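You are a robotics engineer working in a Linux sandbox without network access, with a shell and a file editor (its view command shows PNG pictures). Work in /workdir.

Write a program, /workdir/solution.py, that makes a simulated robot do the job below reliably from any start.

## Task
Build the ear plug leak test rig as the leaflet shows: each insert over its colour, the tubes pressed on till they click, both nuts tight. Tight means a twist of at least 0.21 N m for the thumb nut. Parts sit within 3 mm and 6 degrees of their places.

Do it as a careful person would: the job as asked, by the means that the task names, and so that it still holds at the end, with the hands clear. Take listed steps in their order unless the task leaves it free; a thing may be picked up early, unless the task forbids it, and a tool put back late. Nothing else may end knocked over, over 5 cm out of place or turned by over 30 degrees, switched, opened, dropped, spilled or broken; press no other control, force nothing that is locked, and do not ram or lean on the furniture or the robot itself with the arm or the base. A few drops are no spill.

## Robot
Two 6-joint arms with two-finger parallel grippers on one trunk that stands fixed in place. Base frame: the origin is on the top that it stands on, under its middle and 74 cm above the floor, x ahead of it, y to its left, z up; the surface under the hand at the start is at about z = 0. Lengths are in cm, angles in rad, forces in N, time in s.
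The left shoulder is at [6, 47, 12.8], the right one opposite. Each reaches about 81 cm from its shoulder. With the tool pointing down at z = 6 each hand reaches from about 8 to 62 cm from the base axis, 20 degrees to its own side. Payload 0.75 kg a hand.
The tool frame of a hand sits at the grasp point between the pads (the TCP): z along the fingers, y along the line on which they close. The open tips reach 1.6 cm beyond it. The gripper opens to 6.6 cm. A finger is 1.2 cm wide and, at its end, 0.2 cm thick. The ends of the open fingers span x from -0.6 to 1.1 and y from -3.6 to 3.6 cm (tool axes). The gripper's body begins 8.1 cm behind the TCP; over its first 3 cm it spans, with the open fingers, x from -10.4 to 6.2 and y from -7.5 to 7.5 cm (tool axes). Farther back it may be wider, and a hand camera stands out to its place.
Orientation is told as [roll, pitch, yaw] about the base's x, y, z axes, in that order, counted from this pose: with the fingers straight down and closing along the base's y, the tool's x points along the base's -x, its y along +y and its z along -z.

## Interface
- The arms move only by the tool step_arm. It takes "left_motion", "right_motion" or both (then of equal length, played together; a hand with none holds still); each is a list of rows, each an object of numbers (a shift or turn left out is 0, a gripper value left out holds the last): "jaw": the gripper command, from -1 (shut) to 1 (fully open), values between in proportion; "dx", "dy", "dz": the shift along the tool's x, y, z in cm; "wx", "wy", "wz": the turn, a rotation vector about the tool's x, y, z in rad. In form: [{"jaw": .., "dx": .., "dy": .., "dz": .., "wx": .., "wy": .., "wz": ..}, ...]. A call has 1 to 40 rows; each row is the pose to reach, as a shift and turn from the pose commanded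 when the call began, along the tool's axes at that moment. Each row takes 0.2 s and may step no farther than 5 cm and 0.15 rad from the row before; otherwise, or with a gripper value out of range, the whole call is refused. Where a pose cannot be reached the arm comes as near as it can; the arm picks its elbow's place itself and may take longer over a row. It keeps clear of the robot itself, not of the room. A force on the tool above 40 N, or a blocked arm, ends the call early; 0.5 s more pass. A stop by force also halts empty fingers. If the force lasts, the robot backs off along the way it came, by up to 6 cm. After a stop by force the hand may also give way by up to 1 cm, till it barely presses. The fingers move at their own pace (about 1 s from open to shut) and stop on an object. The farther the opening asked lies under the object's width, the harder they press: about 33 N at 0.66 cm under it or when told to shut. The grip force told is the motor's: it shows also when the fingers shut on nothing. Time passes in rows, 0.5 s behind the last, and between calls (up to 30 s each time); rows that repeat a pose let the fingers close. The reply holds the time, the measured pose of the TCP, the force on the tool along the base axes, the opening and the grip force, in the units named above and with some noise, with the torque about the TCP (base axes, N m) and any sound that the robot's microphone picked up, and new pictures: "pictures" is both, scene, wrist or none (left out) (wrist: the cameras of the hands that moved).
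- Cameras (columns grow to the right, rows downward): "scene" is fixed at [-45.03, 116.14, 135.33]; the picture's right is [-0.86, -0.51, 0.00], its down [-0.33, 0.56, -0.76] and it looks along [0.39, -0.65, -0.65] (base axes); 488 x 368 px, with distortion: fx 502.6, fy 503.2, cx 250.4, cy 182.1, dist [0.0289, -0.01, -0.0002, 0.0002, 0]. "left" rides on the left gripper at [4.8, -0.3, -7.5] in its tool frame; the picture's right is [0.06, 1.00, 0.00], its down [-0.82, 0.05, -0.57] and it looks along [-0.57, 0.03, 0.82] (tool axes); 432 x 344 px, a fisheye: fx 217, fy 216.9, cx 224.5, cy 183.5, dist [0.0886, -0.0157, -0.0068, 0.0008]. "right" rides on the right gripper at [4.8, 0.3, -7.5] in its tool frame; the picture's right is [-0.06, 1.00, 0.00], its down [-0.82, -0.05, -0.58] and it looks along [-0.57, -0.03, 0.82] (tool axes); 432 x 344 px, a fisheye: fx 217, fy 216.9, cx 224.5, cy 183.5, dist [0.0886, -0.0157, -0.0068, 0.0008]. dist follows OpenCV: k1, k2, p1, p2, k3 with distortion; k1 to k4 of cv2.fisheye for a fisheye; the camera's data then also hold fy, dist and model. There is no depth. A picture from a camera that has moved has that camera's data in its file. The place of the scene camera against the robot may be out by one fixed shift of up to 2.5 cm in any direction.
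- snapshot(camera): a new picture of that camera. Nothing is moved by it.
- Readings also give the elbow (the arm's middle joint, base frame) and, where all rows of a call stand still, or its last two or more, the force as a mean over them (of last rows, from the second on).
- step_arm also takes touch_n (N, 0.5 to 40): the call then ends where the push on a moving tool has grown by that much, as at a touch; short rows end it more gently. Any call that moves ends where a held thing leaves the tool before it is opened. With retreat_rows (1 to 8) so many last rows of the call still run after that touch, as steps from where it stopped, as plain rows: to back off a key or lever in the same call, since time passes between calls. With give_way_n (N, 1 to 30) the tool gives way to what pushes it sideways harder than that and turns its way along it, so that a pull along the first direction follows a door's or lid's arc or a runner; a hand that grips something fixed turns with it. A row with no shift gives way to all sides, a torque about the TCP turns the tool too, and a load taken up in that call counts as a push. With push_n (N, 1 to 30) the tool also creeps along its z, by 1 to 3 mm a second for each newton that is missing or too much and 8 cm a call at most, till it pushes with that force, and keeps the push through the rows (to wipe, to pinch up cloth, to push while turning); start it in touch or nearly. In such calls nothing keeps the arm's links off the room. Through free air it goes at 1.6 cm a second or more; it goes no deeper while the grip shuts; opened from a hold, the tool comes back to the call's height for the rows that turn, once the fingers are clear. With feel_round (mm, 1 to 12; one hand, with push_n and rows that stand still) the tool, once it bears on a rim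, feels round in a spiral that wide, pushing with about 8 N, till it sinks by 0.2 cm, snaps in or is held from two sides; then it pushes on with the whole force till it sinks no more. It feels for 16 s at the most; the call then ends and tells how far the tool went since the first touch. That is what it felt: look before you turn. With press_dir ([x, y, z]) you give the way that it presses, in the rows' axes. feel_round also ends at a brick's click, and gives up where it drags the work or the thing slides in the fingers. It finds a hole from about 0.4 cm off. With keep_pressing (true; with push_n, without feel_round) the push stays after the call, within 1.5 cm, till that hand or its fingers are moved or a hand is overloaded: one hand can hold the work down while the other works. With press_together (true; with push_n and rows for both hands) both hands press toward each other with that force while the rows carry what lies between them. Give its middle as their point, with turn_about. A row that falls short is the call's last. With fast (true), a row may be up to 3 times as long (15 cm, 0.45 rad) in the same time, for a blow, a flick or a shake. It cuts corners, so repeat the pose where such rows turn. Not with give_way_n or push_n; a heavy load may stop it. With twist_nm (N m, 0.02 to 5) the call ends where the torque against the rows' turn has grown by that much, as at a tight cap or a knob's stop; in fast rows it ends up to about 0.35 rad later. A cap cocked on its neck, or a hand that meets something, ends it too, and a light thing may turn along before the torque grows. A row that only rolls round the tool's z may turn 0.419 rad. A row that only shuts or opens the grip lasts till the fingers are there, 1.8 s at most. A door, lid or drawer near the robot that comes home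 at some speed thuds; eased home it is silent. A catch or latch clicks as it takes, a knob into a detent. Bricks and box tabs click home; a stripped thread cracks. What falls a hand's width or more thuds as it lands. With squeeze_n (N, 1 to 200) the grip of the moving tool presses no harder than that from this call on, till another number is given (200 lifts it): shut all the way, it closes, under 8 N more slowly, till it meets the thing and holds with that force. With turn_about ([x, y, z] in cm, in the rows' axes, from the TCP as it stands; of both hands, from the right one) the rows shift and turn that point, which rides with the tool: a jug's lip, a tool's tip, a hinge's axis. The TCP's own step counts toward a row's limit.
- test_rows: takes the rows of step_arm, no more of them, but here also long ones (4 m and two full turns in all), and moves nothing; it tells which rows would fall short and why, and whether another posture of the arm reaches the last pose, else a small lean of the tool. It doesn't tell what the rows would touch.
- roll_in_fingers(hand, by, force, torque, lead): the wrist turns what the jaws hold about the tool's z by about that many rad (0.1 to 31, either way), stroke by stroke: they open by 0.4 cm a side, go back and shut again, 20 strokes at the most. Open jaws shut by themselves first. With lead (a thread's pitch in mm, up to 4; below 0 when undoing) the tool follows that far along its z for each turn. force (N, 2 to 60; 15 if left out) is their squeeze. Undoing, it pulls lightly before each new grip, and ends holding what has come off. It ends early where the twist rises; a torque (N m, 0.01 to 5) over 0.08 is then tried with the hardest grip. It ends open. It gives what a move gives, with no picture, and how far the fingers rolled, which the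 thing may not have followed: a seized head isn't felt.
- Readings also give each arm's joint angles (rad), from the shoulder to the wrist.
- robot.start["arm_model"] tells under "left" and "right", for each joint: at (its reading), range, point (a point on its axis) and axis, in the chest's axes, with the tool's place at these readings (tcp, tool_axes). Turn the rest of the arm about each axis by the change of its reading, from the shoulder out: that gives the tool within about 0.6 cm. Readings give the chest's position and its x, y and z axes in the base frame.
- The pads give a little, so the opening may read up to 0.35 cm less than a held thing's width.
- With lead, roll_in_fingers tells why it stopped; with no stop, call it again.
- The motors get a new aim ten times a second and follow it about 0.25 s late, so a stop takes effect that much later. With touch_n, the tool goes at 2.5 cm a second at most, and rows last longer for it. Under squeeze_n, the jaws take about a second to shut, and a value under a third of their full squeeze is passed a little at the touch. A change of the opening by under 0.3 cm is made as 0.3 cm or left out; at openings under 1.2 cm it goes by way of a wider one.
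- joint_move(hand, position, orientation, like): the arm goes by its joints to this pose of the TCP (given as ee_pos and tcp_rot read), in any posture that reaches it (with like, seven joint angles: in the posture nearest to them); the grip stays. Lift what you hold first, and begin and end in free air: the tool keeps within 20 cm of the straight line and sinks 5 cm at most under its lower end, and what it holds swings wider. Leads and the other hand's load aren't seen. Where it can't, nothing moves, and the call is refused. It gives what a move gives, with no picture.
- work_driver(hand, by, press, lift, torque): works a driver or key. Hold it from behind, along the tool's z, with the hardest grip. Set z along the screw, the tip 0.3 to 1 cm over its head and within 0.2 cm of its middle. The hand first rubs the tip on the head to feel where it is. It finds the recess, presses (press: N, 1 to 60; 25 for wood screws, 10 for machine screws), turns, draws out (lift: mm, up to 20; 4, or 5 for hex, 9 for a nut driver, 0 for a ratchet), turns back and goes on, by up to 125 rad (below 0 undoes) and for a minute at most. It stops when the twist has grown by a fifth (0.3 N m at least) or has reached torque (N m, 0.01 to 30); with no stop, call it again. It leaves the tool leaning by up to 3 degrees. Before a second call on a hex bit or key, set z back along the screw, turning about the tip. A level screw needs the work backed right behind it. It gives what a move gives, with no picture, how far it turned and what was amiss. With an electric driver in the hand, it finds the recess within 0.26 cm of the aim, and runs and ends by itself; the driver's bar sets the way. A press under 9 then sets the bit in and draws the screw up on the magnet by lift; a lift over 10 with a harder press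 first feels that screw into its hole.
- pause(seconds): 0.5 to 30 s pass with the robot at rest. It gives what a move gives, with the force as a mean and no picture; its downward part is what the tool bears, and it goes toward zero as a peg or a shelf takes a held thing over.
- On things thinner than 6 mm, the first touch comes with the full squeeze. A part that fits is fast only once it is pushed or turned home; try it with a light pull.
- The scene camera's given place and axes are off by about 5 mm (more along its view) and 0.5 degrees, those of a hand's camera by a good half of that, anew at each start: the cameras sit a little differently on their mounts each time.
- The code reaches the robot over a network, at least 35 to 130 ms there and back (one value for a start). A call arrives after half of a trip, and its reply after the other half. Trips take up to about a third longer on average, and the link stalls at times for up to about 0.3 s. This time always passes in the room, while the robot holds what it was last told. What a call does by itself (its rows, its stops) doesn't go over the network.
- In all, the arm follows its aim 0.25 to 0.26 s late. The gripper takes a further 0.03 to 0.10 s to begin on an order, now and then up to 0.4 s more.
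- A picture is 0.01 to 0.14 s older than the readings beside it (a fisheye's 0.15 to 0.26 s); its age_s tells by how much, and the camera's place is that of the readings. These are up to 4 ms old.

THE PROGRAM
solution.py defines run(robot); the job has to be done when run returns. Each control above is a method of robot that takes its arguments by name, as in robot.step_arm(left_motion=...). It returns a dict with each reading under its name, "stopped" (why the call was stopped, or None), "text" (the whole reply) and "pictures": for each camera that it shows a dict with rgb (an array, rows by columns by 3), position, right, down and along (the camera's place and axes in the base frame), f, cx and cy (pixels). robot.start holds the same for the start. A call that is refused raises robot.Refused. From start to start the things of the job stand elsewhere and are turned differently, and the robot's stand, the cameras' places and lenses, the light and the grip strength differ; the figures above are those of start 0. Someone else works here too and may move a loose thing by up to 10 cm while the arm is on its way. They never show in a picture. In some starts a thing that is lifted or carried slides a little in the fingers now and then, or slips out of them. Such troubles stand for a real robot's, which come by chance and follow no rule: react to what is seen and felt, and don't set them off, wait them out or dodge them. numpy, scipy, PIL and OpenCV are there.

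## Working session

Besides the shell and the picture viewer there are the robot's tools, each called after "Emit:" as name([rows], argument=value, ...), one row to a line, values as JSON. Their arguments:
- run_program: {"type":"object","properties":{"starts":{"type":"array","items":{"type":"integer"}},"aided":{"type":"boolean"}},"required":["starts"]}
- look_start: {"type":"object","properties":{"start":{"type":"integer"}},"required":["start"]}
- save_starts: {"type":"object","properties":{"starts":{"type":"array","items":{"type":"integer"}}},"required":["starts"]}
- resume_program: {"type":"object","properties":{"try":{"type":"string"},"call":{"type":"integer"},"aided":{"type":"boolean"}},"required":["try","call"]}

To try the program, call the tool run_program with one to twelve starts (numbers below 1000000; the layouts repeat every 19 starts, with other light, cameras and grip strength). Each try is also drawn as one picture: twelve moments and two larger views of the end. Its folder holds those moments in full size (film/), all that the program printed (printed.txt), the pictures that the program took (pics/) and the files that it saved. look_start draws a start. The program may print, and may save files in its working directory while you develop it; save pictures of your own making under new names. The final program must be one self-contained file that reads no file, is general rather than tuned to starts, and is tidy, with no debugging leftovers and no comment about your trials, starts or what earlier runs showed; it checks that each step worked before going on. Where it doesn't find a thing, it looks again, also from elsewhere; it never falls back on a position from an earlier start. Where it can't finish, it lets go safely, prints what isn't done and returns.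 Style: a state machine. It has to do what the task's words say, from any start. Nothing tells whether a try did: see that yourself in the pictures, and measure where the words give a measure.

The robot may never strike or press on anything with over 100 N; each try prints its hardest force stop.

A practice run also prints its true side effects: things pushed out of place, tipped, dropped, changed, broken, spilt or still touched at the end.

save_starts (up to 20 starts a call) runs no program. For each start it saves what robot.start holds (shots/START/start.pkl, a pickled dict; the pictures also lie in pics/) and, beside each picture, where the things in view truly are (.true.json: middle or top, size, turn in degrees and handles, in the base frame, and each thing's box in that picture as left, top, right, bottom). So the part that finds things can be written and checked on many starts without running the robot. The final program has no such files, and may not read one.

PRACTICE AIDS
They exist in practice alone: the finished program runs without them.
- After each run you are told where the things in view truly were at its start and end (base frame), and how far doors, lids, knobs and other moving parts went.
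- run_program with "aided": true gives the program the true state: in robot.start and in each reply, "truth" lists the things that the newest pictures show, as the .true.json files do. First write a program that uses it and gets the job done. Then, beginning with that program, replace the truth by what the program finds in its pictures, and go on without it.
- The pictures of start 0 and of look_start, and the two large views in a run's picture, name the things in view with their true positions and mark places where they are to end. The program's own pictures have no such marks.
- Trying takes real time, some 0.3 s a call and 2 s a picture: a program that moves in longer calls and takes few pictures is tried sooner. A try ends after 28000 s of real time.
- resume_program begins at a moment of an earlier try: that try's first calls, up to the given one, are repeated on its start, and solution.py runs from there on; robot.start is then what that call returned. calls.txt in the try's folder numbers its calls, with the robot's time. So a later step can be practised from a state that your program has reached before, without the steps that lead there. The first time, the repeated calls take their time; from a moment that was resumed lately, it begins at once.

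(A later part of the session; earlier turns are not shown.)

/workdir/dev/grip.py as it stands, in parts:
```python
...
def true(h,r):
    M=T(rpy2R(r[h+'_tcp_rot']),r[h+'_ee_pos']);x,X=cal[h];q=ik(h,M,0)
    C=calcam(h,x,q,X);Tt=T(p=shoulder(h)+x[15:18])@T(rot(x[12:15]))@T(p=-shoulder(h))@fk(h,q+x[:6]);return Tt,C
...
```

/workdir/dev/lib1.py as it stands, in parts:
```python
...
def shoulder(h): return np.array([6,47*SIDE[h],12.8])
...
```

View /workdir/dev/m.png

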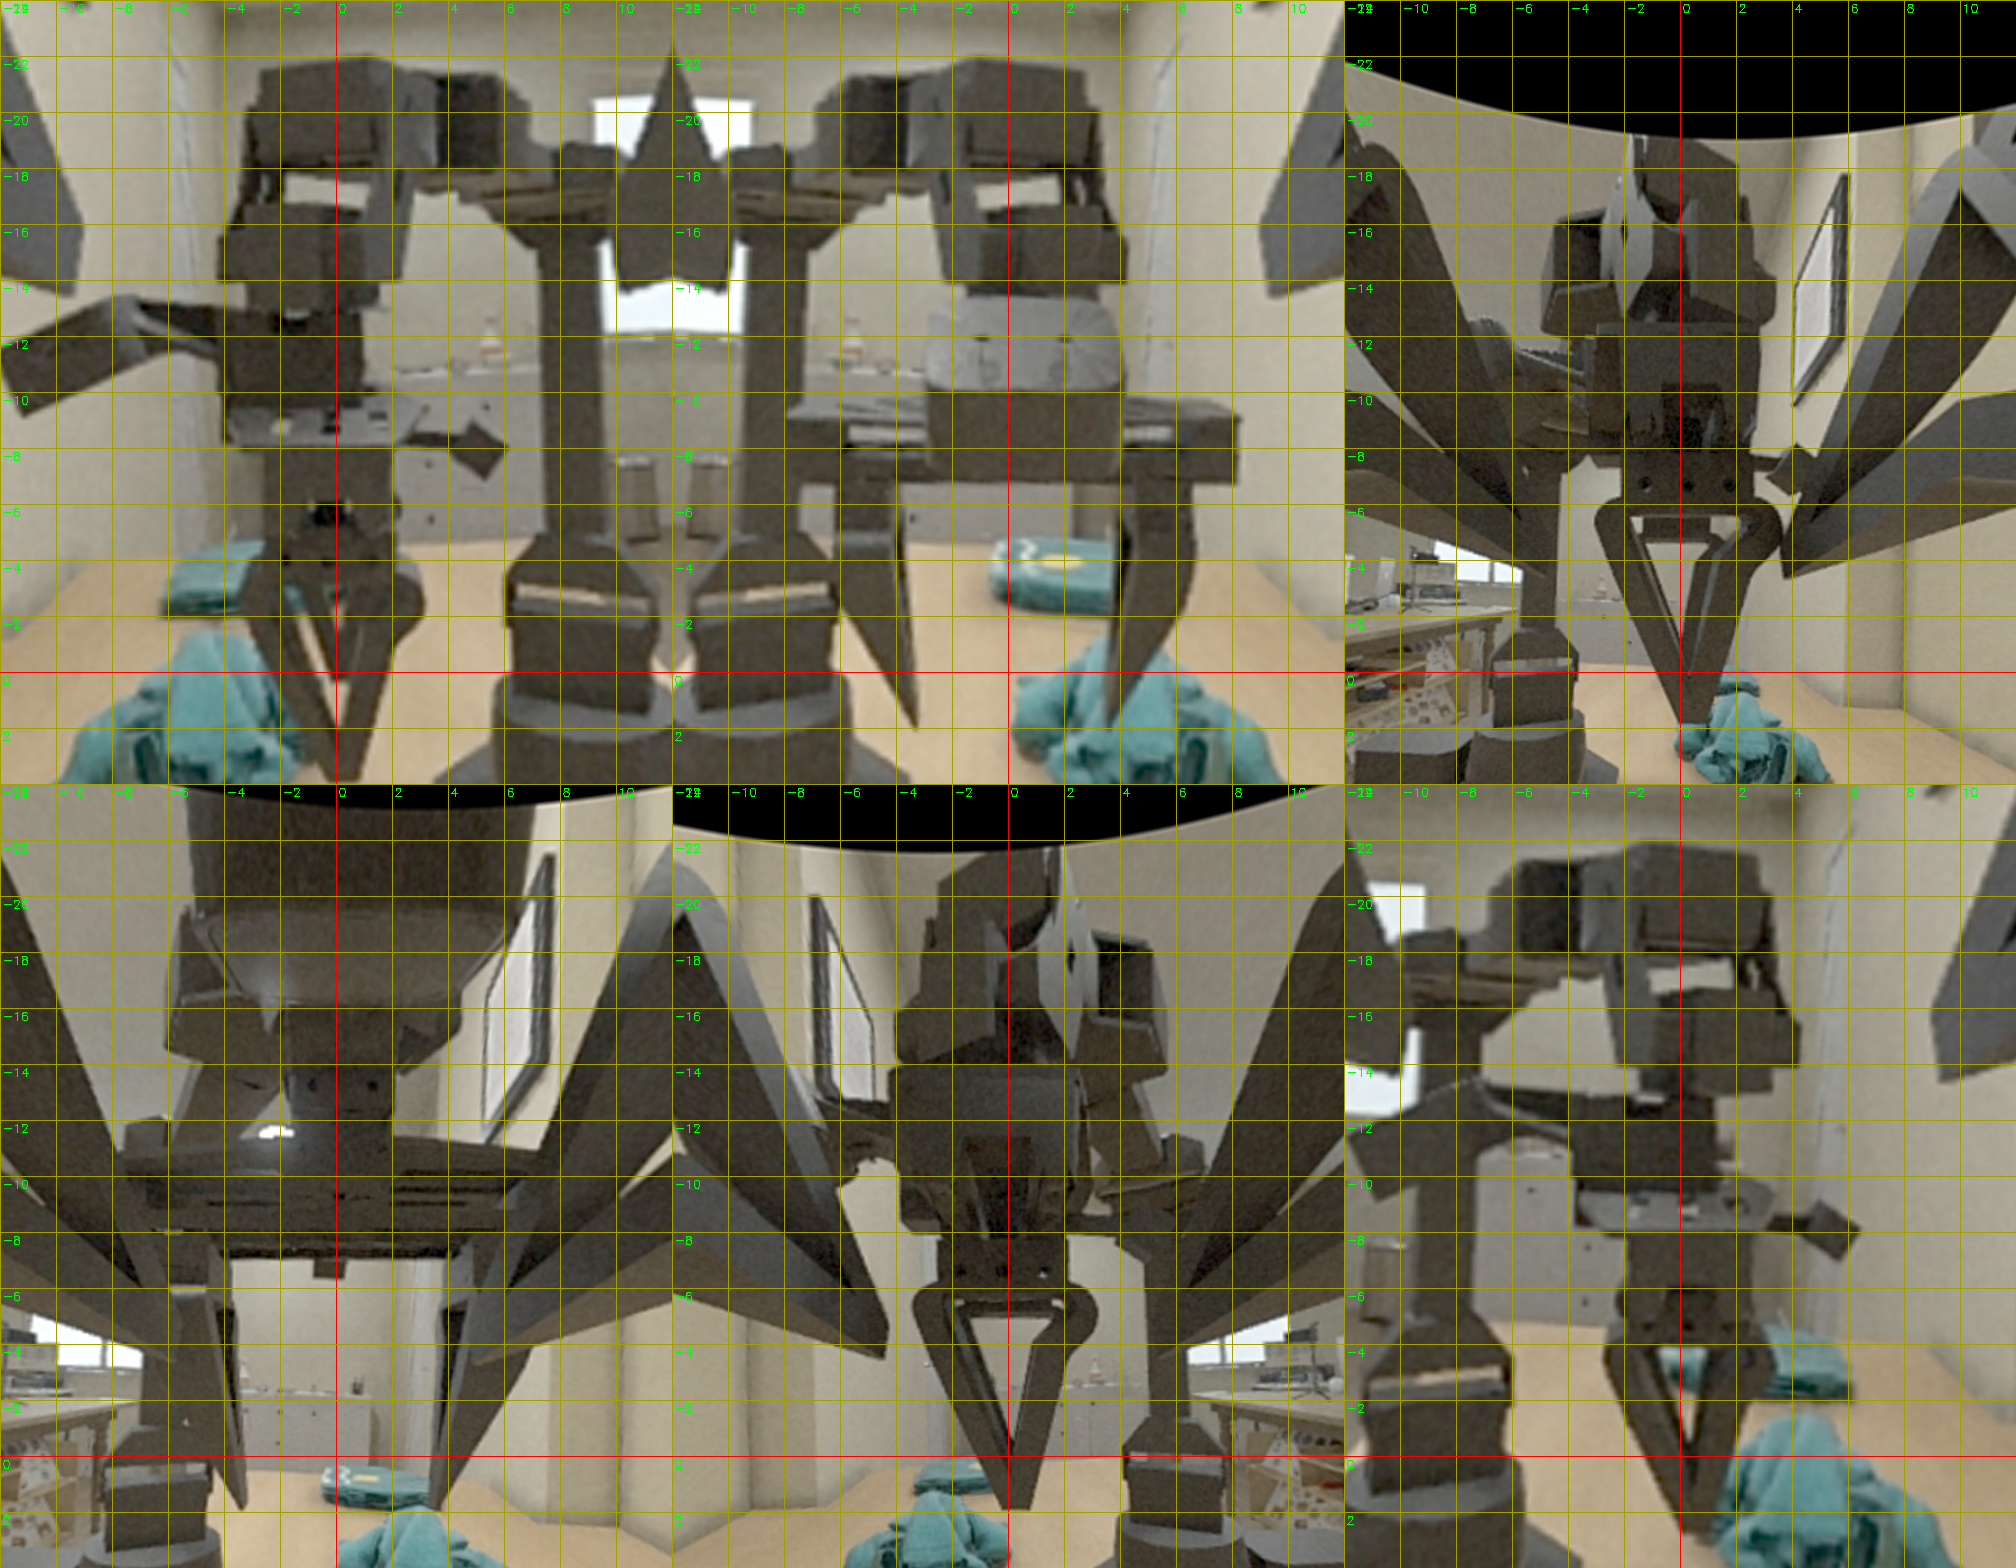

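```bash
mkdir -p /workdir/src; cd /workdir; cat > src/10_geometry.py <<'E'
"""Builds the ear plug leak test rig: tray, deck, inserts, tubes, clamp bar, thumb nuts.

The hand cameras fit outline models of the parts; the same fits calibrate both arms. Every part
goes through one state machine: find, plan, grasp, carry, seat, release, check.
Lengths are in cm, angles in rad, forces in N. Poses are 4 x 4 matrices in the base frame.
"""
import itertools
from dataclasses import dataclass, field

import cv2
import numpy as np
from scipy.spatial.transform import Rotation


# ---------------------------------------------------------------------------------- geometry

def rot(vector):
    return cv2.Rodrigues(np.asarray(vector, float))[0]


def frame(rotation, position=(0, 0, 0)):
    pose = np.eye(4)
    pose[:3, :3], pose[:3, 3] = rotation, position
    return pose


def shift(x=0.0, y=0.0, z=0.0):
    return frame(np.eye(3), (x, y, z))


def turn(x=0.0, y=0.0, z=0.0):
    return frame(rot((x, y, z)))


def inv(pose):
    return frame(pose[:3, :3].T, -pose[:3, :3].T @ pose[:3, 3])


def apply(pose, points):
    return points @ pose[:3, :3].T + pose[:3, 3]


def twist(six):
    """The pose for a rotation vector followed by a position."""
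    return frame(rot(six[:3]), six[3:])


def untwist(pose):
    return np.r_[Rotation.from_matrix(pose[:3, :3]).as_rotvec(), pose[:3, 3]]


def adjoint(pose):
    """Carries small twists from the frame of a pose to the frame that it is given in."""
    x, y, z = pose[:3, 3]
    out = np.zeros((6, 6))
    out[:3, :3] = out[3:, 3:] = pose[:3, :3]
    out[3:, :3] = np.array([[0, -z, y], [z, 0, -x], [-y, x, 0]]) @ pose[:3, :3]
    return out


def norm(vectors):
    return np.linalg.norm(vectors, axis=-1)


def unit(vectors):
    return vectors / (norm(vectors)[..., None] + 1e-12)


def spread(low, high, step):
    return np.linspace(low, high, int(np.ceil((high - low) / step)) + 1)


def box_skin(low, high, step):
    """Points on the faces of a box."""
    grid = np.stack(np.meshgrid(*[spread(a, b, step) for a, b in zip(low, high)]), -1).reshape(-1, 3)
    return grid[(np.isclose(grid, low) | np.isclose(grid, high)).any(1)]


def ring(radius, count):
    angle = np.arange(count) * 2 * np.pi / count
    return radius * np.c_[np.cos(angle), np.sin(angle), 0 * angle]


DOWN = turn(y=np.pi)


def pointing_down(position, yaw=0.0, pitch=0.0):
    """A tool pose. At yaw 0 the camera looks along x; a pitch swings the fingers that way too."""
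    return shift(*position) @ turn(z=yaw) @ turn(y=-pitch) @ DOWN


E
cat > src/20_shapes.py <<'E'
# ------------------------------------------------------------------------------------ shapes

class Shape:
    """Boxes and upright rods that fill a thing, and the edges that a camera sees of it."""

    def __init__(self):
        self.boxes, self.rods = [], []
        self.points, self.tangents = np.zeros((0, 3)), np.zeros((0, 3))
        self.skin = np.zeros((0, 3))

    def edge(self, points, tangents):
        self.points = np.vstack([self.points, points])
        self.tangents = np.vstack([self.tangents, np.broadcast_to(tangents, points.shape)])
        return self

    def rectangle(self, x, y, half_x, half_y, z):
        for side in (-1, 1):
            along, across = spread(0.3 - half_x, half_x - 0.3, 0.8), spread(0.3 - half_y, half_y - 0.3, 0.6)
            self.edge(np.outer(along, [1, 0, 0]) + [x, y + side * half_y, z], [1, 0, 0])
            self.edge(np.outer(across, [0, 1, 0]) + [x + side * half_x, y, z], [0, 1, 0])
        return self

    def circle(self, x, radius, z):
        spokes = ring(1, 24 if radius > 0.8 else 12)
        return self.edge(radius * spokes + [x, 0, z], np.cross([0, 0, 1], spokes))

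    def box(self, half_x, half_y, top):
        low, high = np.array([-half_x, -half_y, 0]), np.array([half_x, half_y, top])
        self.boxes.append((low, high))
        self.skin = np.vstack([self.skin, box_skin(low, high, 1.0)])
        return self.rectangle(0, 0, half_x, half_y, 0).rectangle(0, 0, half_x, half_y, top)

    def rod(self, x, radius, bottom, top, rims=(0, 1)):
        self.rods.append((x, radius, bottom, top))
        self.skin = np.vstack([self.skin] + [ring(radius, 12) + [x, 0, z] for z in spread(bottom, top, 1.0)])
        for end in rims:
            self.circle(x, radius, (bottom, top)[end])
        return self

    def outline(self, eye):
        """Edge points and their directions, with the flanks of the rods as seen from the eye."""
        points = [self.points]
        for x, radius, bottom, top in self.rods:
            bearing = np.arctan2(eye[1], eye[0] - x)
            opening = np.arccos(radius / max(np.hypot(eye[0] - x, eye[1]), radius))
            heights = np.outer(spread(bottom + 0.2, top - 0.2, 0.6), [0, 0, 1])
            for angle in (bearing - opening, bearing + opening):
                points.append(heights + [x + radius * np.cos(angle), radius * np.sin(angle), 0])
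        points = np.vstack(points)
        return points, np.vstack([self.tangents, np.tile([0, 0, 1], (len(points) - len(self.points), 1))])

    def hides(self, eye, points, grow=-0.04):
        """Which of the points the thing covers, seen from the eye."""
        rays = points - eye
        rays = np.where(abs(rays) < 1e-9, 1e-9, rays)
        hidden = np.zeros(len(points), bool)
        for low, high in self.boxes:
            a, b = (low - grow - eye) / rays, (high + grow - eye) / rays
            hidden |= np.maximum(np.minimum(a, b).max(1), 0) < np.minimum(np.maximum(a, b).min(1), 1)
        for x, radius, bottom, top in self.rods:
            origin, square = eye[:2] - [x, 0], (rays[:, :2] ** 2).sum(1)
            middle = -rays[:, :2] @ origin / square
            half = np.sqrt(np.maximum(middle ** 2 - (origin @ origin - (radius + grow) ** 2) / square, 0))
            a, b = (bottom - grow - eye[2]) / rays[:, 2], (top + grow - eye[2]) / rays[:, 2]
            enter, leave = np.maximum(middle - half, np.minimum(a, b)), np.minimum(middle + half, np.maximum(a, b))
            hidden |= np.maximum(enter, 0) < np.minimum(leave, 1)
        return hidden

    def distance(self, points):
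        """Signed distance of each point from the thing."""
        excess = [abs(points - (low + high) / 2) - (high - low) / 2 for low, high in self.boxes]
        excess += [np.c_[np.hypot(points[:, 0] - x, points[:, 1]) - radius,
                         abs(points[:, 2] - (bottom + top) / 2) - (top - bottom) / 2]
                   for x, radius, bottom, top in self.rods]
        return np.min([norm(np.maximum(e, 0)) + np.minimum(e.max(1), 0) for e in excess], axis=0)


POSTS = (-9.8, 9.8)
POST_TOP = 19.0
LABELS = {"blue": -5.2, "orange": 0.0, "green": 5.2}
LABEL_Y, BASE_TOP = -3.94, 1.6


def make_shapes():
    """Each part's frame lies in the middle of its underside, with x along its long side."""
    base = Shape().box(11.76, 4.94, 1.54)
    tray = Shape().box(7.8, 2.2, 2.6)
    deck = Shape().box(11.2, 2.5, 1.0)
    bar = Shape().box(11.2, 2.0, 1.2)
    for x in LABELS.values():
        base.rectangle(x, LABEL_Y, 2.17, 0.88, BASE_TOP)
        deck.circle(x, 1.26, 1.0)
        bar.circle(x, 0.92, 1.2)
    for x in POSTS:
        base.rod(x, 0.88, BASE_TOP, 5.6).rod(x, 0.39, 5.6, POST_TOP, rims=())
        deck.circle(x, 0.42, 1.0)
        bar.circle(x, 0.41, 1.2)
    for x, half in ((-5.09, 2.39), (0, 2.44), (5.09, 2.39)):
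        tray.rectangle(x, 0, half, 1.88, 2.6)
    insert = Shape().rod(0, 1.14, 0, 1.0, rims=(0,)).rod(0, 1.89, 1.0, 2.2).rod(0, 1.2, 2.2, 3.26)
    insert.rod(0, 0.29, 3.26, 4.4, rims=())
    tube = Shape().rod(0, 1.5, 0, 8.0)
    nut = Shape().rod(0, 1.42, 0, 1.5).circle(0, 0.4, 1.5)
    return {"base": base, "tray": tray, "deck": deck, "insert": insert, "tube": tube, "bar": bar, "nut": nut}


SHAPES = make_shapes()

# Cross sections of a finger along the tool's z: z, x from, x to, y from, y to (y from the pad).
FINGER = np.array([[1.7, -0.4, 0.9, 0.0, 0.25], [0.0, -1.05, 1.5, 0.1, 1.1], [-2.0, -1.9, 2.25, 0.25, 1.95],
                   [-4.0, -2.85, 3.2, 0.4, 2.6], [-5.3, -3.15, 3.5, 0.5, 2.85], [-6.4, -2.6, 2.9, 0.5, 2.9],
                   [-8.1, -2.3, 2.4, 0.5, 3.0]])
# The rest of the hand: rail, motor, bracket and its box, camera, wrist.
HAND_BOXES = [((-3.6, -7.5, -10.6), (2.7, 7.5, -8.1)), ((-4.0, -3.2, -13.6), (2.0, 3.2, -10.6)),
              ((-7.0, -2.0, -13.5), (-4.0, 2.0, -10.8)), ((-11.2, -2.7, -13.5), (-7.0, 2.7, -9.6)),
              ((2.7, -1.0, -9.2), (6.2, 1.0, -6.9)), ((-3.6, -3.6, -22.0), (3.6, 3.6, -13.6))]
HAND_SKIN = np.vstack([box_skin(low, high, 1.3) for low, high in HAND_BOXES])


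def finger_sections():
    """Points round each cross section of one finger, from the tip back."""
    sections = []
    for z in spread(FINGER[-1, 0], FINGER[0, 0], 0.7)[::-1]:
        x0, x1, y0, y1 = (np.interp(-z, -FINGER[:, 0], FINGER[:, k]) for k in range(1, 5))
        sections.append([(x, y, z) for x in np.linspace(x0, x1, 5) for y in (y0, y1)])
    return np.array(sections)


FINGER_SECTIONS = finger_sections()


def fingers(opening):
    """The sections of both fingers in the tool's frame."""
    one = FINGER_SECTIONS + [0, opening / 2, 0]
    return np.array([one, one * [1, -1, 1]])


E
cat > src/30_kinematics.py <<'E'
# -------------------------------------------------------------------------------- kinematics

UPPER_ARM, FOREARM, HAND_LENGTH = np.array([5.96, 0.0, 30.0]), 30.0, 19.97
JOINT_LOW = np.array([-3.05, -1.81, 0.035, -3.05, 0.12, -3.05])
JOINT_HIGH = np.array([3.05, 1.22, 3.1, 3.05, 2.199, 3.05])
# Expected size of the errors: six joint offsets, the camera's mount, the shoulder's place.
CALIBRATION_SIGMA = np.array([0.02, 0.012, 0.012, 0.05, 0.04, 0.04,
                              0.006, 0.006, 0.006, 0.3, 0.3, 0.45,
                              0.002, 0.002, 0.002, 0.5, 0.3, 0.3])


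class Kinematics:
    """One arm: where its readings say it is, and where it truly is after calibration."""

    def __init__(self, name, start):
        self.name = name
        self.side = 1 if name == "left" else -1
        self.shoulder = np.array([6.0, 47.0 * self.side, 12.8])
        self.errors = np.zeros(18)
        picture = start["pictures"][name]
        axes = Rotation.from_matrix(np.array([picture[k] for k in ("right", "down", "along")]).T)
        self.nominal_mount = inv(self.read_pose(start)) @ frame(axes.as_matrix(), picture["position"])

    def read_pose(self, reply):
        attitude = Rotation.from_euler("xyz", reply[self.name + "_tcp_rot"]).as_matrix()
        return frame(attitude, reply[self.name + "_ee_pos"]) @ DOWN

    def links(self, joints):
        """The frame behind each joint and then the tool's, from the shoulder."""
        hand = -self.side
        steps = [turn(z=hand * joints[0]), turn(y=joints[1]), frame(rot((0, joints[2], 0)), UPPER_ARM),
                 frame(rot((0, 0, hand * joints[3])), (0, 0, FOREARM)), turn(y=joints[4]),
                 turn(z=hand * joints[5]), shift(z=HAND_LENGTH)]
        return list(itertools.accumulate(steps, np.matmul))

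    def nominal_tool(self, joints):
        return shift(*self.shoulder) @ self.links(joints)[-1]

    def nominal_joints(self, pose):
        """Joint angles for a pose that is given from the shoulder, or None out of reach."""
        upper, bend = norm(UPPER_ARM), np.arctan2(UPPER_ARM[0], UPPER_ARM[2])
        wrist = pose[:3, 3] - HAND_LENGTH * pose[:3, 2]
        cosine = (wrist @ wrist - upper ** 2 - FOREARM ** 2) / (2 * upper * FOREARM)
        if abs(cosine) > 1:
            return None
        elbow, bearing = np.arccos(cosine), np.arctan2(wrist[1], wrist[0])
        lean = np.arctan2(np.hypot(*wrist[:2]), wrist[2]) - np.arctan2(FOREARM * np.sin(elbow), upper + FOREARM * cosine)
        rest = (rot((0, 0, bearing)) @ rot((0, lean + elbow, 0))).T @ pose[:3, :3]
        hand = -self.side
        return np.array([hand * bearing, lean - bend, elbow + bend, hand * np.arctan2(rest[1, 2], rest[0, 2]),
                         np.arccos(np.clip(rest[2, 2], -1, 1)), hand * np.arctan2(rest[2, 1], -rest[2, 0])])

    def root(self):
        return shift(*self.shoulder) @ twist(self.errors[12:])

    def mount(self):
        return self.nominal_mount @ twist(self.errors[6:12])

    def true_links(self, joints):
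        return self.root() @ np.array(self.links(joints + self.errors[:6]))

    def tool(self, joints):
        return self.true_links(joints)[-1]

    def joints_for(self, pose, margin=0.05):
        """The readings at which the tool is truly at the pose, or None."""
        joints = self.nominal_joints(inv(self.root()) @ pose)
        if joints is None:
            return None
        joints = joints - self.errors[:6]
        inside = np.all(joints > JOINT_LOW + margin) and np.all(joints < JOINT_HIGH - margin)
        return joints if inside and joints[2] > 0.3 + margin else None

    def camera(self, joints):
        """The camera's pose, and its twist in the base frame for each calibration value."""
        links = self.true_links(joints)
        pose = links[-1] @ self.mount()
        axes = links[np.arange(6), :3, [2, 1, 1, 2, 1, 2]] * np.array([-self.side, 1, 1] * 2)[[0, 1, 2, 3, 4, 3], None]
        by_joint = np.c_[axes, np.cross(links[:6, :3, 3], axes)].T
        return pose, np.hstack([by_joint, adjoint(pose), adjoint(self.root())])


E
python - <<'E'
import pickle,numpy as np
src=''.join(open(f'/workdir/src/{f}').read() for f in ['10_geometry.py','20_shapes.py','30_kinematics.py'])
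exec(src)
np.set_printoptions(precision=4,suppress=True,linewidth=170)
log=pickle.load(open('/workdir/runs/007_start19/log.pkl','rb'))
st=log[0][2]
for h in ('left','right'):
    k=Kinematics(h,st);print(untwist(k.nominal_mount))
    for n,kw,r in log[1:]:
        if h in r.get('pictures',{}):
            M=k.read_pose(r);q=k.nominal_joints(shift(*-k.shoulder)@M);qq=np.delete(r[h+'_joint angles'],2)
            p=r['pictures'][h];C=frame(Rotation.from_matrix(np.array([p[k] for k in ("right", "down", "along")]).T).as_matrix(),p['position'])
            q2=k.nominal_joints(shift(*-k.shoulder)@C@inv(k.nominal_mount))
            print((q-qq)*1000,(q2-qq)*1000,qq/0.00153398%1)
print(p.keys(),p['position'],p['right'],r[h+'_ee_pos'],r[h+'_tcp_rot'])
print(len(HAND_SKIN),fingers(3).shape)
E
```

```text
[-0.4886 -0.4644  1.4596  4.7705 -0.2749 -7.5426]
[-0.5263 -0.3791  0.9855  0.1057 -1.1322  1.4956] [-0.1827 -1.5026  2.6706 -0.435  -1.9825  1.9985] [0.228  0.2595 0.6079 0.5063 0.4941 0.7912]
[ 0.1003 -0.5692  0.9067  0.087  -1.6093  0.767 ] [ 0.8861 -1.2398  0.9032 -1.194  -1.8286  0.8682] [0.3736 0.7721 0.5574 0.038  0.6967 0.0698]
[ 0.534  -0.4105 -0.1735 -1.4993 -1.3372  2.0882] [ 0.6799 -2.0113  1.8843 -2.8581 -2.4539  1.5168] [0.4433 0.4178 0.5509 0.5823 0.1334 0.8356]
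[ 0.1767  0.712   0.7065 -2.0303  1.2406  1.0378] [ 0.2081 -1.4903  4.0382 -2.3472 -1.2753  2.5372] [0.0193 0.4178 0.0636 0.2278 0.3612 0.3105]
[ 0.4749  1.2035 -1.9799 -1.4867  0.2562  0.5637] [ 0.7919 -2.3059  3.8124 -1.9302 -3.4705  2.2078] [0.899  0.0254 0.3167 0.5696 0.184  0.766 ]
[-0.6086 -1.164   1.3797  1.7506 -1.9825  0.3406] [ 0.8222 -3.5001  4.8821 -1.0949 -6.6012  1.5966] [0.2407 0.5    0.5636 0.6076 0.3041 0.4366]
[ 0.1159 -0.2484  0.3524  0.129  -0.6106  2.1882] [-0.01   -5.7478  8.8225  0.3102 -8.7085  1.4651] [0.9495 0.5634 0.5066 0.8608 0.6777 0.7591]
[-1.3053 -1.5972  1.3154  0.9498 -0.3805  2.2684] [-0.868  -4.0679  6.3026 -1.0343 -4.9748  2.8076] [0.4369 0.6836 0.3167 0.     0.9878 0.9367]
[-0.4684 -0.5012  1.5729  4.7578  0.265  -7.508 ]
[-0.0396  0.1244  0.7645 -0.6771 -1.6718  1.1151] [-1.3694  0.1372  1.2519 -0.0037 -1.3222  0.3013] [0.5761 0.9557 0.8674 0.8101 0.4941 0.7912]
[ 0.8169 -1.7419  1.3477  0.1702 -1.2526  1.3537] [ 0.1797 -0.3151  0.6577  0.1314 -0.1333  2.1892] [0.6331 0.8607 0.8612 0.7342 0.3486 0.285 ]
[-0.0678 -1.0992  0.4928 -1.001  -0.8052  0.278 ] [-0.3296 -1.2115  1.16   -0.2448  0.2933  1.0421] [0.3104 0.4178 0.418  0.8861 0.2663 0.6584]
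[ 1.2339  0.3421 -0.722  -1.2389  0.2495  1.5617] [ 1.6428 -0.2531  0.4847 -0.9323 -0.3394  1.6999] [0.975  0.114  0.3674 0.6645 0.4055 0.6143]
[-0.4336 -2.0414  4.6014  0.7421 -3.3344  1.4214] [-0.0759 -0.7563  1.9361 -0.2286 -0.3341  1.3441] [0.899  0.2849 0.4496 0.6139 0.4435 0.0255]
[ 0.1557 -0.6537  0.0536  1.0836 -0.6116  1.3057] [ 0.592  -0.0158 -0.2977 -0.9676  3.1031  2.4386] [0.9369 0.5    0.8674 0.6076 0.3485 0.5695]
[ 0.1027  0.4517 -0.3694  1.9362  0.87    0.2498] [ 1.0888 -0.0554  0.3338 -3.2315  3.4105  1.0916] [0.2533 0.0001 0.3294 0.557  0.7663 0.1072]
[ 0.4313  0.9414 -0.6265  0.0864 -0.8056  1.4612] [ 0.5228 -0.195   0.8887 -0.9026  0.6837  1.1672] [0.1331 0.8165 0.1838 0.9557 0.684  0.2405]
dict_keys(['position', 'right', 'down', 'along', 'f', 'cx', 'cy', 'fy', 'dist', 'model', 'age_s', 'rgb']) [ 39.3  -23.18  35.11] [-0.6029  0.7978 -0.0028] [30.16, -35.59, 27.7] [-0.012, 0.007, 0.005]
742 (2, 15, 10, 3)
```

```bash
cd /workdir; python - <<'E'
import pickle,numpy as np
np.set_printoptions(precision=4,suppress=True,linewidth=190)
log=pickle.load(open('/workdir/runs/006_start1/log.pkl','rb'))
for n,kw,r in log[20:34]:
    p=r.get('pictures',{}).get('left')
    print(r['time'],r['left_ee_pos'],r['left_tcp_rot'],r['left_joint angles'],p and (p['position'],p['right'],p['along']))
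print(log[25][2]['text'])
E
```

```text
53.4 [29.97, 35.8, 27.76] [0.009, 0.004, -0.007] [0.442, -0.297, 0.0, 1.717, -0.007, 1.728, 0.433] None
55.5 [29.93, 35.83, 27.79] [0.01, 0.003, -0.004] [0.442, -0.297, 0.0, 1.716, -0.007, 1.731, 0.436] (array([25.2 , 35.48, 35.34]), array([-0.0564,  0.9984,  0.0103]), array([ 0.5705,  0.0406, -0.8203]))
57.7 [29.93, 35.84, 27.81] [0.008, 0.003, -0.004] [0.442, -0.297, 0.0, 1.716, -0.007, 1.731, 0.436] None
59.9 [29.94, 35.85, 27.83] [0.008, 0.003, -0.004] [0.442, -0.297, 0.0, 1.716, -0.007, 1.731, 0.436] (array([25.2 , 35.49, 35.39]), array([-0.0568,  0.9983,  0.0097]), array([ 0.5715,  0.0404, -0.8196]))
62.1 [29.94, 35.85, 27.86] [0.008, 0.001, -0.004] [0.442, -0.298, 0.0, 1.714, -0.007, 1.731, 0.436] None
64.3 [29.96, 35.88, 27.89] [0.008, 0.001, -0.004] [0.44, -0.298, 0.0, 1.714, -0.007, 1.731, 0.436] (array([25.19, 35.48, 35.41]), array([-0.0571,  0.9983,  0.0094]), array([ 0.5721,  0.0406, -0.8192]))
66.4 [29.95, 35.88, 27.89] [0.008, 0.001, -0.002] [0.44, -0.298, 0.0, 1.714, -0.007, 1.731, 0.436] None
68.6 [29.95, 35.89, 27.9] [0.008, 0.001, -0.002] [0.44, -0.298, 0.0, 1.714, -0.007, 1.731, 0.436] (array([25.18, 35.49, 35.42]), array([-0.0573,  0.9983,  0.0092]), array([ 0.5725,  0.0405, -0.8189]))
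70.8 [29.95, 35.89, 27.9] [0.008, 0.001, -0.002] [0.44, -0.298, 0.0, 1.714, -0.007, 1.731, 0.436] None
73.6 [29.94, 35.9, 27.91] [0.009, 0.0, -0.002] [0.44, -0.3, 0.0, 1.714, -0.007, 1.731, 0.436] (array([25.17, 35.5 , 35.42]), array([-0.0576,  0.9983,  0.009 ]), array([ 0.573 ,  0.0405, -0.8186]))
76.3 [29.94, 35.91, 27.91] [0.009, 0.0, -0.002] [0.44, -0.3, 0.0, 1.716, -0.007, 1.731, 0.436] None
80.9 [29.94, 35.92, 27.93] [0.009, 0.0, -0.002] [0.44, -0.3, 0.0, 1.716, -0.007, 1.731, 0.436] None
81.9 [29.94, 35.92, 27.93] [0.009, 0.0, -0.002] [0.44, -0.3, 0.0, 1.716, -0.007, 1.731, 0.436] None
85.1 [21.86, 18.37, 21.9] [0.012, -0.009, -0.004] [1.073, -0.099, 0.0, 1.716, -0.012, 1.534, 1.07] None
time: 64.3
left_ee_pos: [29.96, 35.88, 27.89]
left_tcp_rot: [0.008, 0.001, -0.004]
left_force: [0.4, -1.2, 0.6]
left_mean force: [1.08, -0.81, 0.2]
left_torque: [-0.01, 0.02, 0.03]
left_gripper_width: 1.72
left_grasp_force: 0.0
left_joint angles: [0.44, -0.298, 0.0, 1.714, -0.007, 1.731, 0.436]
left_elbow: [3.22, 48.31, 43.22]
right_ee_pos: [30.15, -35.89, 27.73]
right_tcp_rot: [-0.005, 0.005, 0.0]
right_force: [2.6, 1.5, 1.8]
right_mean force: [3.08, 1.56, 2.41]
right_torque: [-0.06, 0.13, 0.01]
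right_gripper_width: 3.31
right_grasp_force: 0.2
right_joint angles: [0.433, -0.291, 0.0, 1.714, -0.002, 1.728, 0.431]
right_elbow: [3.29, -48.2, 43.2]
left joints allow a turn about the tool's z of: [3.491, -2.618]
chest position: [0.0, 0.02, 12.79]
chest axes: [[1.0, 0.0, 0.0], [0.0, 1.0, 0.0], [0.0, 0.0, 1.0]]
```

```bash
cd /workdir; python - <<'E'
import pickle,numpy as np,glob
src=''.join(open(f'/workdir/src/{f}').read() for f in ['10_geometry.py','20_shapes.py','30_kinematics.py'])
exec(src)
np.set_printoptions(precision=4,suppress=True,linewidth=170)
for d in sorted(glob.glob('runs/007*'))[:6]:
  log=pickle.load(open(d+'/log.pkl','rb'))
  st=log[0][2]
  for h in ('left','right'):
    k=Kinematics(h,st);X=[]
    for n,kw,r in log:
        if h in r.get('pictures',{}):
            X.append(untwist(Kinematics(h,r).nominal_mount))
    p=st['pictures'][h]
    print(h,np.mean(X,0),np.std(X,0),p['f'],p['fy'],p['cx'],p['cy'],p['dist'])
E
```

```text
left [-0.4904 -0.4643  1.4595  4.7861 -0.2745 -7.5313] [0.0017 0.0014 0.001  0.0137 0.0283 0.0112] 217.0 216.9 224.5 183.5 [ 0.0886 -0.0157 -0.0068  0.0008]
right [-0.4668 -0.4999  1.5736  4.7689  0.2668 -7.5134] [0.001  0.002  0.001  0.0232 0.0219 0.0106] 217.0 216.9 224.5 183.5 [ 0.0886 -0.0157 -0.0068  0.0008]
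left [-0.4899 -0.4628  1.4595  4.785  -0.2764 -7.5228] [0.0009 0.0006 0.0005 0.0178 0.027  0.0106] 217.0 216.9 224.5 183.5 [ 0.0886 -0.0157 -0.0068  0.0008]
right [-0.4676 -0.4984  1.5745  4.7585  0.27   -7.5112] [0.0006 0.0008 0.0004 0.0201 0.0249 0.0119] 217.0 216.9 224.5 183.5 [ 0.0886 -0.0157 -0.0068  0.0008]
left [-0.4896 -0.4621  1.4591  4.7392 -0.3048 -7.5417] [0.0008 0.0005 0.0003 0.0154 0.0333 0.0133] 217.0 216.9 224.5 183.5 [ 0.0886 -0.0157 -0.0068  0.0008]
right [-0.4683 -0.4977  1.574   4.7286  0.2911 -7.5087] [0.0007 0.0008 0.0004 0.019  0.0297 0.0091] 217.0 216.9 224.5 183.5 [ 0.0886 -0.0157 -0.0068  0.0008]
left [-0.4887 -0.4613  1.4599  4.7571 -0.2554 -7.5324] [0.0004 0.0014 0.0008 0.0193 0.0117 0.0198] 217.0 216.9 224.5 183.5 [ 0.0886 -0.0157 -0.0068  0.0008]
right [-0.4681 -0.4962  1.5749  4.7594  0.2753 -7.5244] [0.0011 0.0007 0.0008 0.0177 0.0196 0.0191] 217.0 216.9 224.5 183.5 [ 0.0886 -0.0157 -0.0068  0.0008]
left [-0.4902 -0.4616  1.4593  4.7723 -0.266  -7.5412] [0.0006 0.001  0.0005 0.0243 0.0297 0.0136] 217.0 216.9 224.5 183.5 [ 0.0886 -0.0157 -0.0068  0.0008]
right [-0.469  -0.4984  1.5738  4.7946  0.283  -7.5205] [0.0008 0.0007 0.0006 0.0201 0.0272 0.009 ] 217.0 216.9 224.5 183.5 [ 0.0886 -0.0157 -0.0068  0.0008]
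left [-0.4908 -0.4607  1.4605  4.7424 -0.2677 -7.5332] [0.001  0.0005 0.0007 0.0244 0.0144 0.0126] 217.0 216.9 224.5 183.5 [ 0.0886 -0.0157 -0.0068  0.0008]
right [-0.4701 -0.4977  1.5749  4.7664  0.3015 -7.5066] [0.0011 0.0009 0.0006 0.0215 0.0114 0.0092] 217.0 216.9 224.5 183.5 [ 0.0886 -0.0157 -0.0068  0.0008]
```

```bash
cd /workdir; python - <<'E'
import re
p='src/30_kinematics.py';s=open(p).read()
a=s.index('        self.errors = np.zeros(18)');b=s.index('    def links(')
s=s[:a]+'''        self.errors = np.zeros(18)
        self.mounts = []  # the camera's place on the tool, as each picture gave it

    def read_joints(self, reply):
        attitude = Rotation.from_euler("xyz", reply[self.name + "_tcp_rot"]).as_matrix()
        pose = frame(attitude, reply[self.name + "_ee_pos"] - self.shoulder) @ DOWN
        joints = self.nominal_joints(pose)
        told = np.delete(reply[self.name + "_joint angles"], 2)
        return told if joints is None or abs(joints - told).max() > 0.01 else (joints + told) / 2

'''+s[b:]
s=s.replace('def __init__(self, name, start):','def __init__(self, name):')
s=s.replace("return self.nominal_mount @ twist(self.errors[6:12])","return twist(np.mean(self.mounts, axis=0)) @ twist(self.errors[6:12])")
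s=s.replace("def camera(self, joints):","def camera(self, joints, mount):").replace("pose = links[-1] @ self.mount()","pose = links[-1] @ mount @ twist(self.errors[6:12])")
s=s.replace("""        axes = links[np.arange(6), :3, [2, 1, 1, 2, 1, 2]] * np.array([-self.side, 1, 1] * 2)[[0, 1, 2, 3, 4, 3], None]
""","""        about = np.array([2, 1, 1, 2, 1, 2])
        axes = links[np.arange(6), :3, about] * np.where(about == 2, -self.side, 1)[:, None]
""")
open(p,'w').write(s)
E
cat > src/40_vision.py <<'E'
# ------------------------------------------------------------------------------------ vision

# Chroma (log red/green, log blue/green) of each material, counted from the table's.
TONES = {"table": (0.0, 0.0), "grey": (-0.18, 0.27), "blue": (-0.65, 0.72), "green": (-0.72, -0.13),
         "orange": (0.38, -0.42), "brass": (0.08, -0.68), "teal": (-0.84, 0.35)}
TONE_INDEX = {name: index for index, name in enumerate(TONES)}


class View:
    """One picture of a hand camera, with the readings that go with it."""

    def __init__(self, arm, reply):
        self.arm, self.lens = arm, reply["pictures"][arm.name]
        self.joints = arm.read_joints(reply)
        self.opening = reply[arm.name + "_gripper_width"]
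        axes = Rotation.from_matrix(np.array([self.lens[k] for k in ("right", "down", "along")]).T)
        self.mount = inv(arm.nominal_tool(self.joints)) @ frame(axes.as_matrix(), self.lens["position"])
        arm.mounts.append(untwist(self.mount))
        image = cv2.GaussianBlur(self.lens["rgb"].astype(np.float32), (0, 0), 0.7)
        self.size = np.array(image.shape[1::-1])
        self.slopes = cv2.Sobel(image, -1, 1, 0) / 8, cv2.Sobel(image, -1, 0, 1) / 8
        log = np.log(cv2.GaussianBlur(image, (0, 0), 0.7) + 6)
        self.colour = np.dstack([log[..., 0] - log[..., 1], log[..., 2] - log[..., 1], log.mean(2)])
        self.clear = self.clear_of_fingers()
        self.tones = self.ridges = None

    def camera(self):
        return self.arm.camera(self.joints, self.mount)[0]

    def project(self, points):
        """Pixels of points that are given in the camera's frame."""
        radius = np.hypot(points[..., 0], points[..., 1]) + 1e-9
        angle = np.minimum(np.arctan2(radius, points[..., 2]), 1.35)
        scale = angle * np.polyval(np.r_[self.lens["dist"][3::-1], 1], angle ** 2) / radius
        return points[..., :2] * scale[..., None] * (self.lens["f"], self.lens["fy"]) + (self.lens["cx"], self.lens["cy"])

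    def pick(self, layer, pixels):
        index = np.clip(np.rint(pixels), 0, self.size - 1).astype(int)
        return layer[index[..., 1], index[..., 0]]

    def clear_of_fingers(self):
        """The pixels that show neither the fingers nor the rim of the lens."""
        covered = np.zeros(self.size[::-1], np.uint8)
        for finger in self.project(apply(inv(self.arm.mount()), fingers(self.opening))):
            for near, far in zip(finger, finger[1:]):
                cv2.fillConvexPoly(covered, cv2.convexHull(np.vstack([near, far]).astype(np.int32)), 1)
        gap = cv2.distanceTransform(1 - covered, cv2.DIST_L2, 3)
        dark = ((self.lens["rgb"].max(2) < 62) & (gap < 22)).astype(np.uint8)
        dark = cv2.dilate(cv2.morphologyEx(dark, cv2.MORPH_OPEN, np.ones((3, 3))), np.ones((7, 7)))
        rows, columns = np.indices(covered.shape)
        clear = (gap > 3) & (dark == 0) & (np.hypot(columns - self.lens["cx"], rows - self.lens["cy"]) < 250)
        clear[:4] = clear[-4:] = clear[:, :4] = clear[:, -4:] = False
        return clear

    def classify(self, table_colour):
        self.colour = self.colour - table_colour
        gaps = [norm(self.colour[..., :2] - tone) for tone in TONES.values()]
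        self.tones = np.argmin(gaps, axis=0)

    def find_edges(self, pixels, normals, reach):
        """The offset along each normal to the likeliest edge, and whether there is one."""
        steps = np.arange(-reach - 1, reach + 1.01, 0.5)
        across = pixels[:, None] + steps[:, None] * normals[:, None]
        rise = 0
        for side in (-1.2, 0, 1.2):
            at = (across + side * (normals[:, None, ::-1] * (1, -1))).astype(np.float32)
            for axis in (0, 1):
                rise = rise + cv2.remap(self.slopes[axis], at, None, cv2.INTER_LINEAR) * normals[:, None, None, axis] / 3
        rise = norm(rise)
        peak = (rise[:, 1:-1] > rise[:, :-2]) & (rise[:, 1:-1] >= rise[:, 2:])
        merit = peak * np.minimum(rise[:, 1:-1], 14) * np.exp(-0.5 * (steps[1:-1] / (0.6 * reach)) ** 2)
        best = merit.argmax(1) + 1
        before, top, after = (rise[np.arange(len(pixels)), best + k] for k in (-1, 0, 1))
        offset = steps[best] + np.clip(0.25 * (before - after) / np.minimum(before - 2 * top + after, -1e-6), -0.5, 0.5)
        return offset, peak.any(1) & (top > 3.0)

    def ridge_maps(self):
        """Blurred edge strength for eight directions of the normal."""
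        if self.ridges is None:
            strength = [np.minimum(norm(self.slopes[0] * np.float32(np.cos(a)) + self.slopes[1] * np.float32(np.sin(a))), 12)
                        for a in np.arange(8) * np.pi / 8]
            pure = [np.where(self.clear, np.maximum(strength[k] - 0.7 * strength[k - 4], 0), np.float32(1)) for k in range(8)]
            self.ridges = np.array([cv2.GaussianBlur(layer, (0, 0), 1.5) for layer in pure])
        return self.ridges


E
cat > dev/load.py <<'E'
import pickle,glob,json,sys,time,os
os.environ.setdefault('OMP_NUM_THREADS','1')
import numpy as np
np.set_printoptions(precision=3,suppress=True,linewidth=190)
for _f in sorted(glob.glob('/workdir/src/[0-9]*.py')): exec(compile(open(_f).read(),_f,'exec'))
def truth(s):
    seen={}
    for c in ['scene','left','right']:
        for t in json.load(open(f'/workdir/shots/{s%19}/pics/000_{c}.true.json'))['things']: seen[(t['name'],tuple(t['centre']))]=t
    return list(seen.values())
def tile(ims,out,cols=4):
    ims=list(ims)
    while len(ims)%cols: ims.append(np.zeros_like(ims[0]))
    cv2.imwrite(out,np.vstack([np.hstack(ims[i:i+cols]) for i in range(0,len(ims),cols)]))
PAL=np.array([[60,100,140],[200,200,200],[255,0,0],[0,200,0],[0,80,255],[0,255,255],[255,255,0]],np.uint8)
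E
cat > dev/t1.py <<'E'
exec(open('/workdir/dev/load.py').read())
ims=[]
for d,idx in (('007_start19',(2,5,12)),('007_start27',(3,6,13)),('007_start33',(4,11,14))):
    log=pickle.load(open(f'runs/{d}/log.pkl','rb'));arms={h:Kinematics(h) for h in('left','right')}
    V=[View(arms[h],r) for n,k,r in log[1:] for h in arms if h in r.get('pictures',{})]
    for h in arms:
        vs=[v for v in V if v.arm.name==h]
        print(d,h,[np.median(v.colour[:140][v.clear[:140]],0).round(2).tolist() for v in vs])
        tc=np.median(np.vstack([v.colour[:140][v.clear[:140]][::7] for v in vs]),0)
        for v in vs: v.classify(tc)
    for i in idx[:2]:
        v=V[i];o=v.lens['rgb'][...,::-1].copy();e=cv2.morphologyEx(v.clear.astype(np.uint8),cv2.MORPH_GRADIENT,np.ones((2,2)))>0;o[e]=(0,0,255)
        ims+=[o,PAL[v.tones]*v.clear[...,None]]
tile(ims,'dev/m.png',4)
E
python dev/t1.py
```

```text
007_start19 left [[0.18000000715255737, -0.33000001311302185, 4.860000133514404], [0.17000000178813934, -0.3199999928474426, 4.869999885559082], [0.18000000715255737, -0.33000001311302185, 4.849999904632568], [0.1899999976158142, -0.36000001430511475, 4.800000190734863], [0.18000000715255737, -0.3499999940395355, 4.920000076293945], [0.1599999964237213, -0.30000001192092896, 4.820000171661377], [0.1599999964237213, -0.28999999165534973, 4.920000076293945], [0.1899999976158142, -0.36000001430511475, 4.989999771118164]]
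007_start19 right [[0.12999999523162842, -0.3100000023841858, 4.71999979019165], [0.10999999940395355, -0.27000001072883606, 4.659999847412109], [0.12999999523162842, -0.3100000023841858, 4.809999942779541], [0.14000000059604645, -0.3499999940395355, 4.730000019073486], [0.11999999731779099, -0.30000001192092896, 4.730000019073486], [0.10000000149011612, -0.23999999463558197, 4.829999923706055], [0.11999999731779099, -0.2800000011920929, 4.920000076293945], [0.11999999731779099, -0.30000001192092896, 4.639999866485596]]
007_start27 left [[0.14000000059604645, -0.23999999463558197, 4.829999923706055], [0.14000000059604645, -0.2199999988079071, 4.840000152587891], [0.15000000596046448, -0.23999999463558197, 4.730000019073486], [0.1599999964237213, -0.27000001072883606, 4.659999847412109], [0.15000000596046448, -0.25999999046325684, 4.75], [0.14000000059604645, -0.23999999463558197, 4.789999961853027], [0.11999999731779099, -0.2199999988079071, 4.920000076293945], [0.15000000596046448, -0.27000001072883606, 4.820000171661377]]
007_start27 right [[0.1599999964237213, -0.27000001072883606, 4.71999979019165], [0.15000000596046448, -0.25, 4.699999809265137], [0.1599999964237213, -0.25999999046325684, 4.869999885559082], [0.1599999964237213, -0.3100000023841858, 4.829999923706055], [0.14000000059604645, -0.23999999463558197, 4.739999771118164], [0.09000000357627869, -0.1599999964237213, 4.960000038146973], [0.07999999821186066, -0.15000000596046448, 4.909999847412109], [0.1599999964237213, -0.2800000011920929, 4.800000190734863]]
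007_start33 left [[0.09000000357627869, -0.23999999463558197, 4.690000057220459], [0.09000000357627869, -0.2199999988079071, 4.789999961853027], [0.09000000357627869, -0.25, 4.739999771118164], [0.10999999940395355, -0.27000001072883606, 4.739999771118164], [0.10000000149011612, -0.25999999046325684, 4.760000228881836], [0.10000000149011612, -0.25999999046325684, 4.670000076293945], [0.07999999821186066, -0.2199999988079071, 4.860000133514404], [0.10999999940395355, -0.2800000011920929, 4.699999809265137]]
007_start33 right [[0.12999999523162842, -0.2800000011920929, 4.820000171661377], [0.10999999940395355, -0.25, 4.650000095367432], [0.11999999731779099, -0.25999999046325684, 5.0], [0.12999999523162842, -0.3100000023841858, 4.880000114440918], [0.11999999731779099, -0.25, 4.989999771118164], [0.10000000149011612, -0.2199999988079071, 5.0], [0.10999999940395355, -0.23000000417232513, 5.059999942779541], [0.11999999731779099, -0.25, 4.849999904632568]]
```

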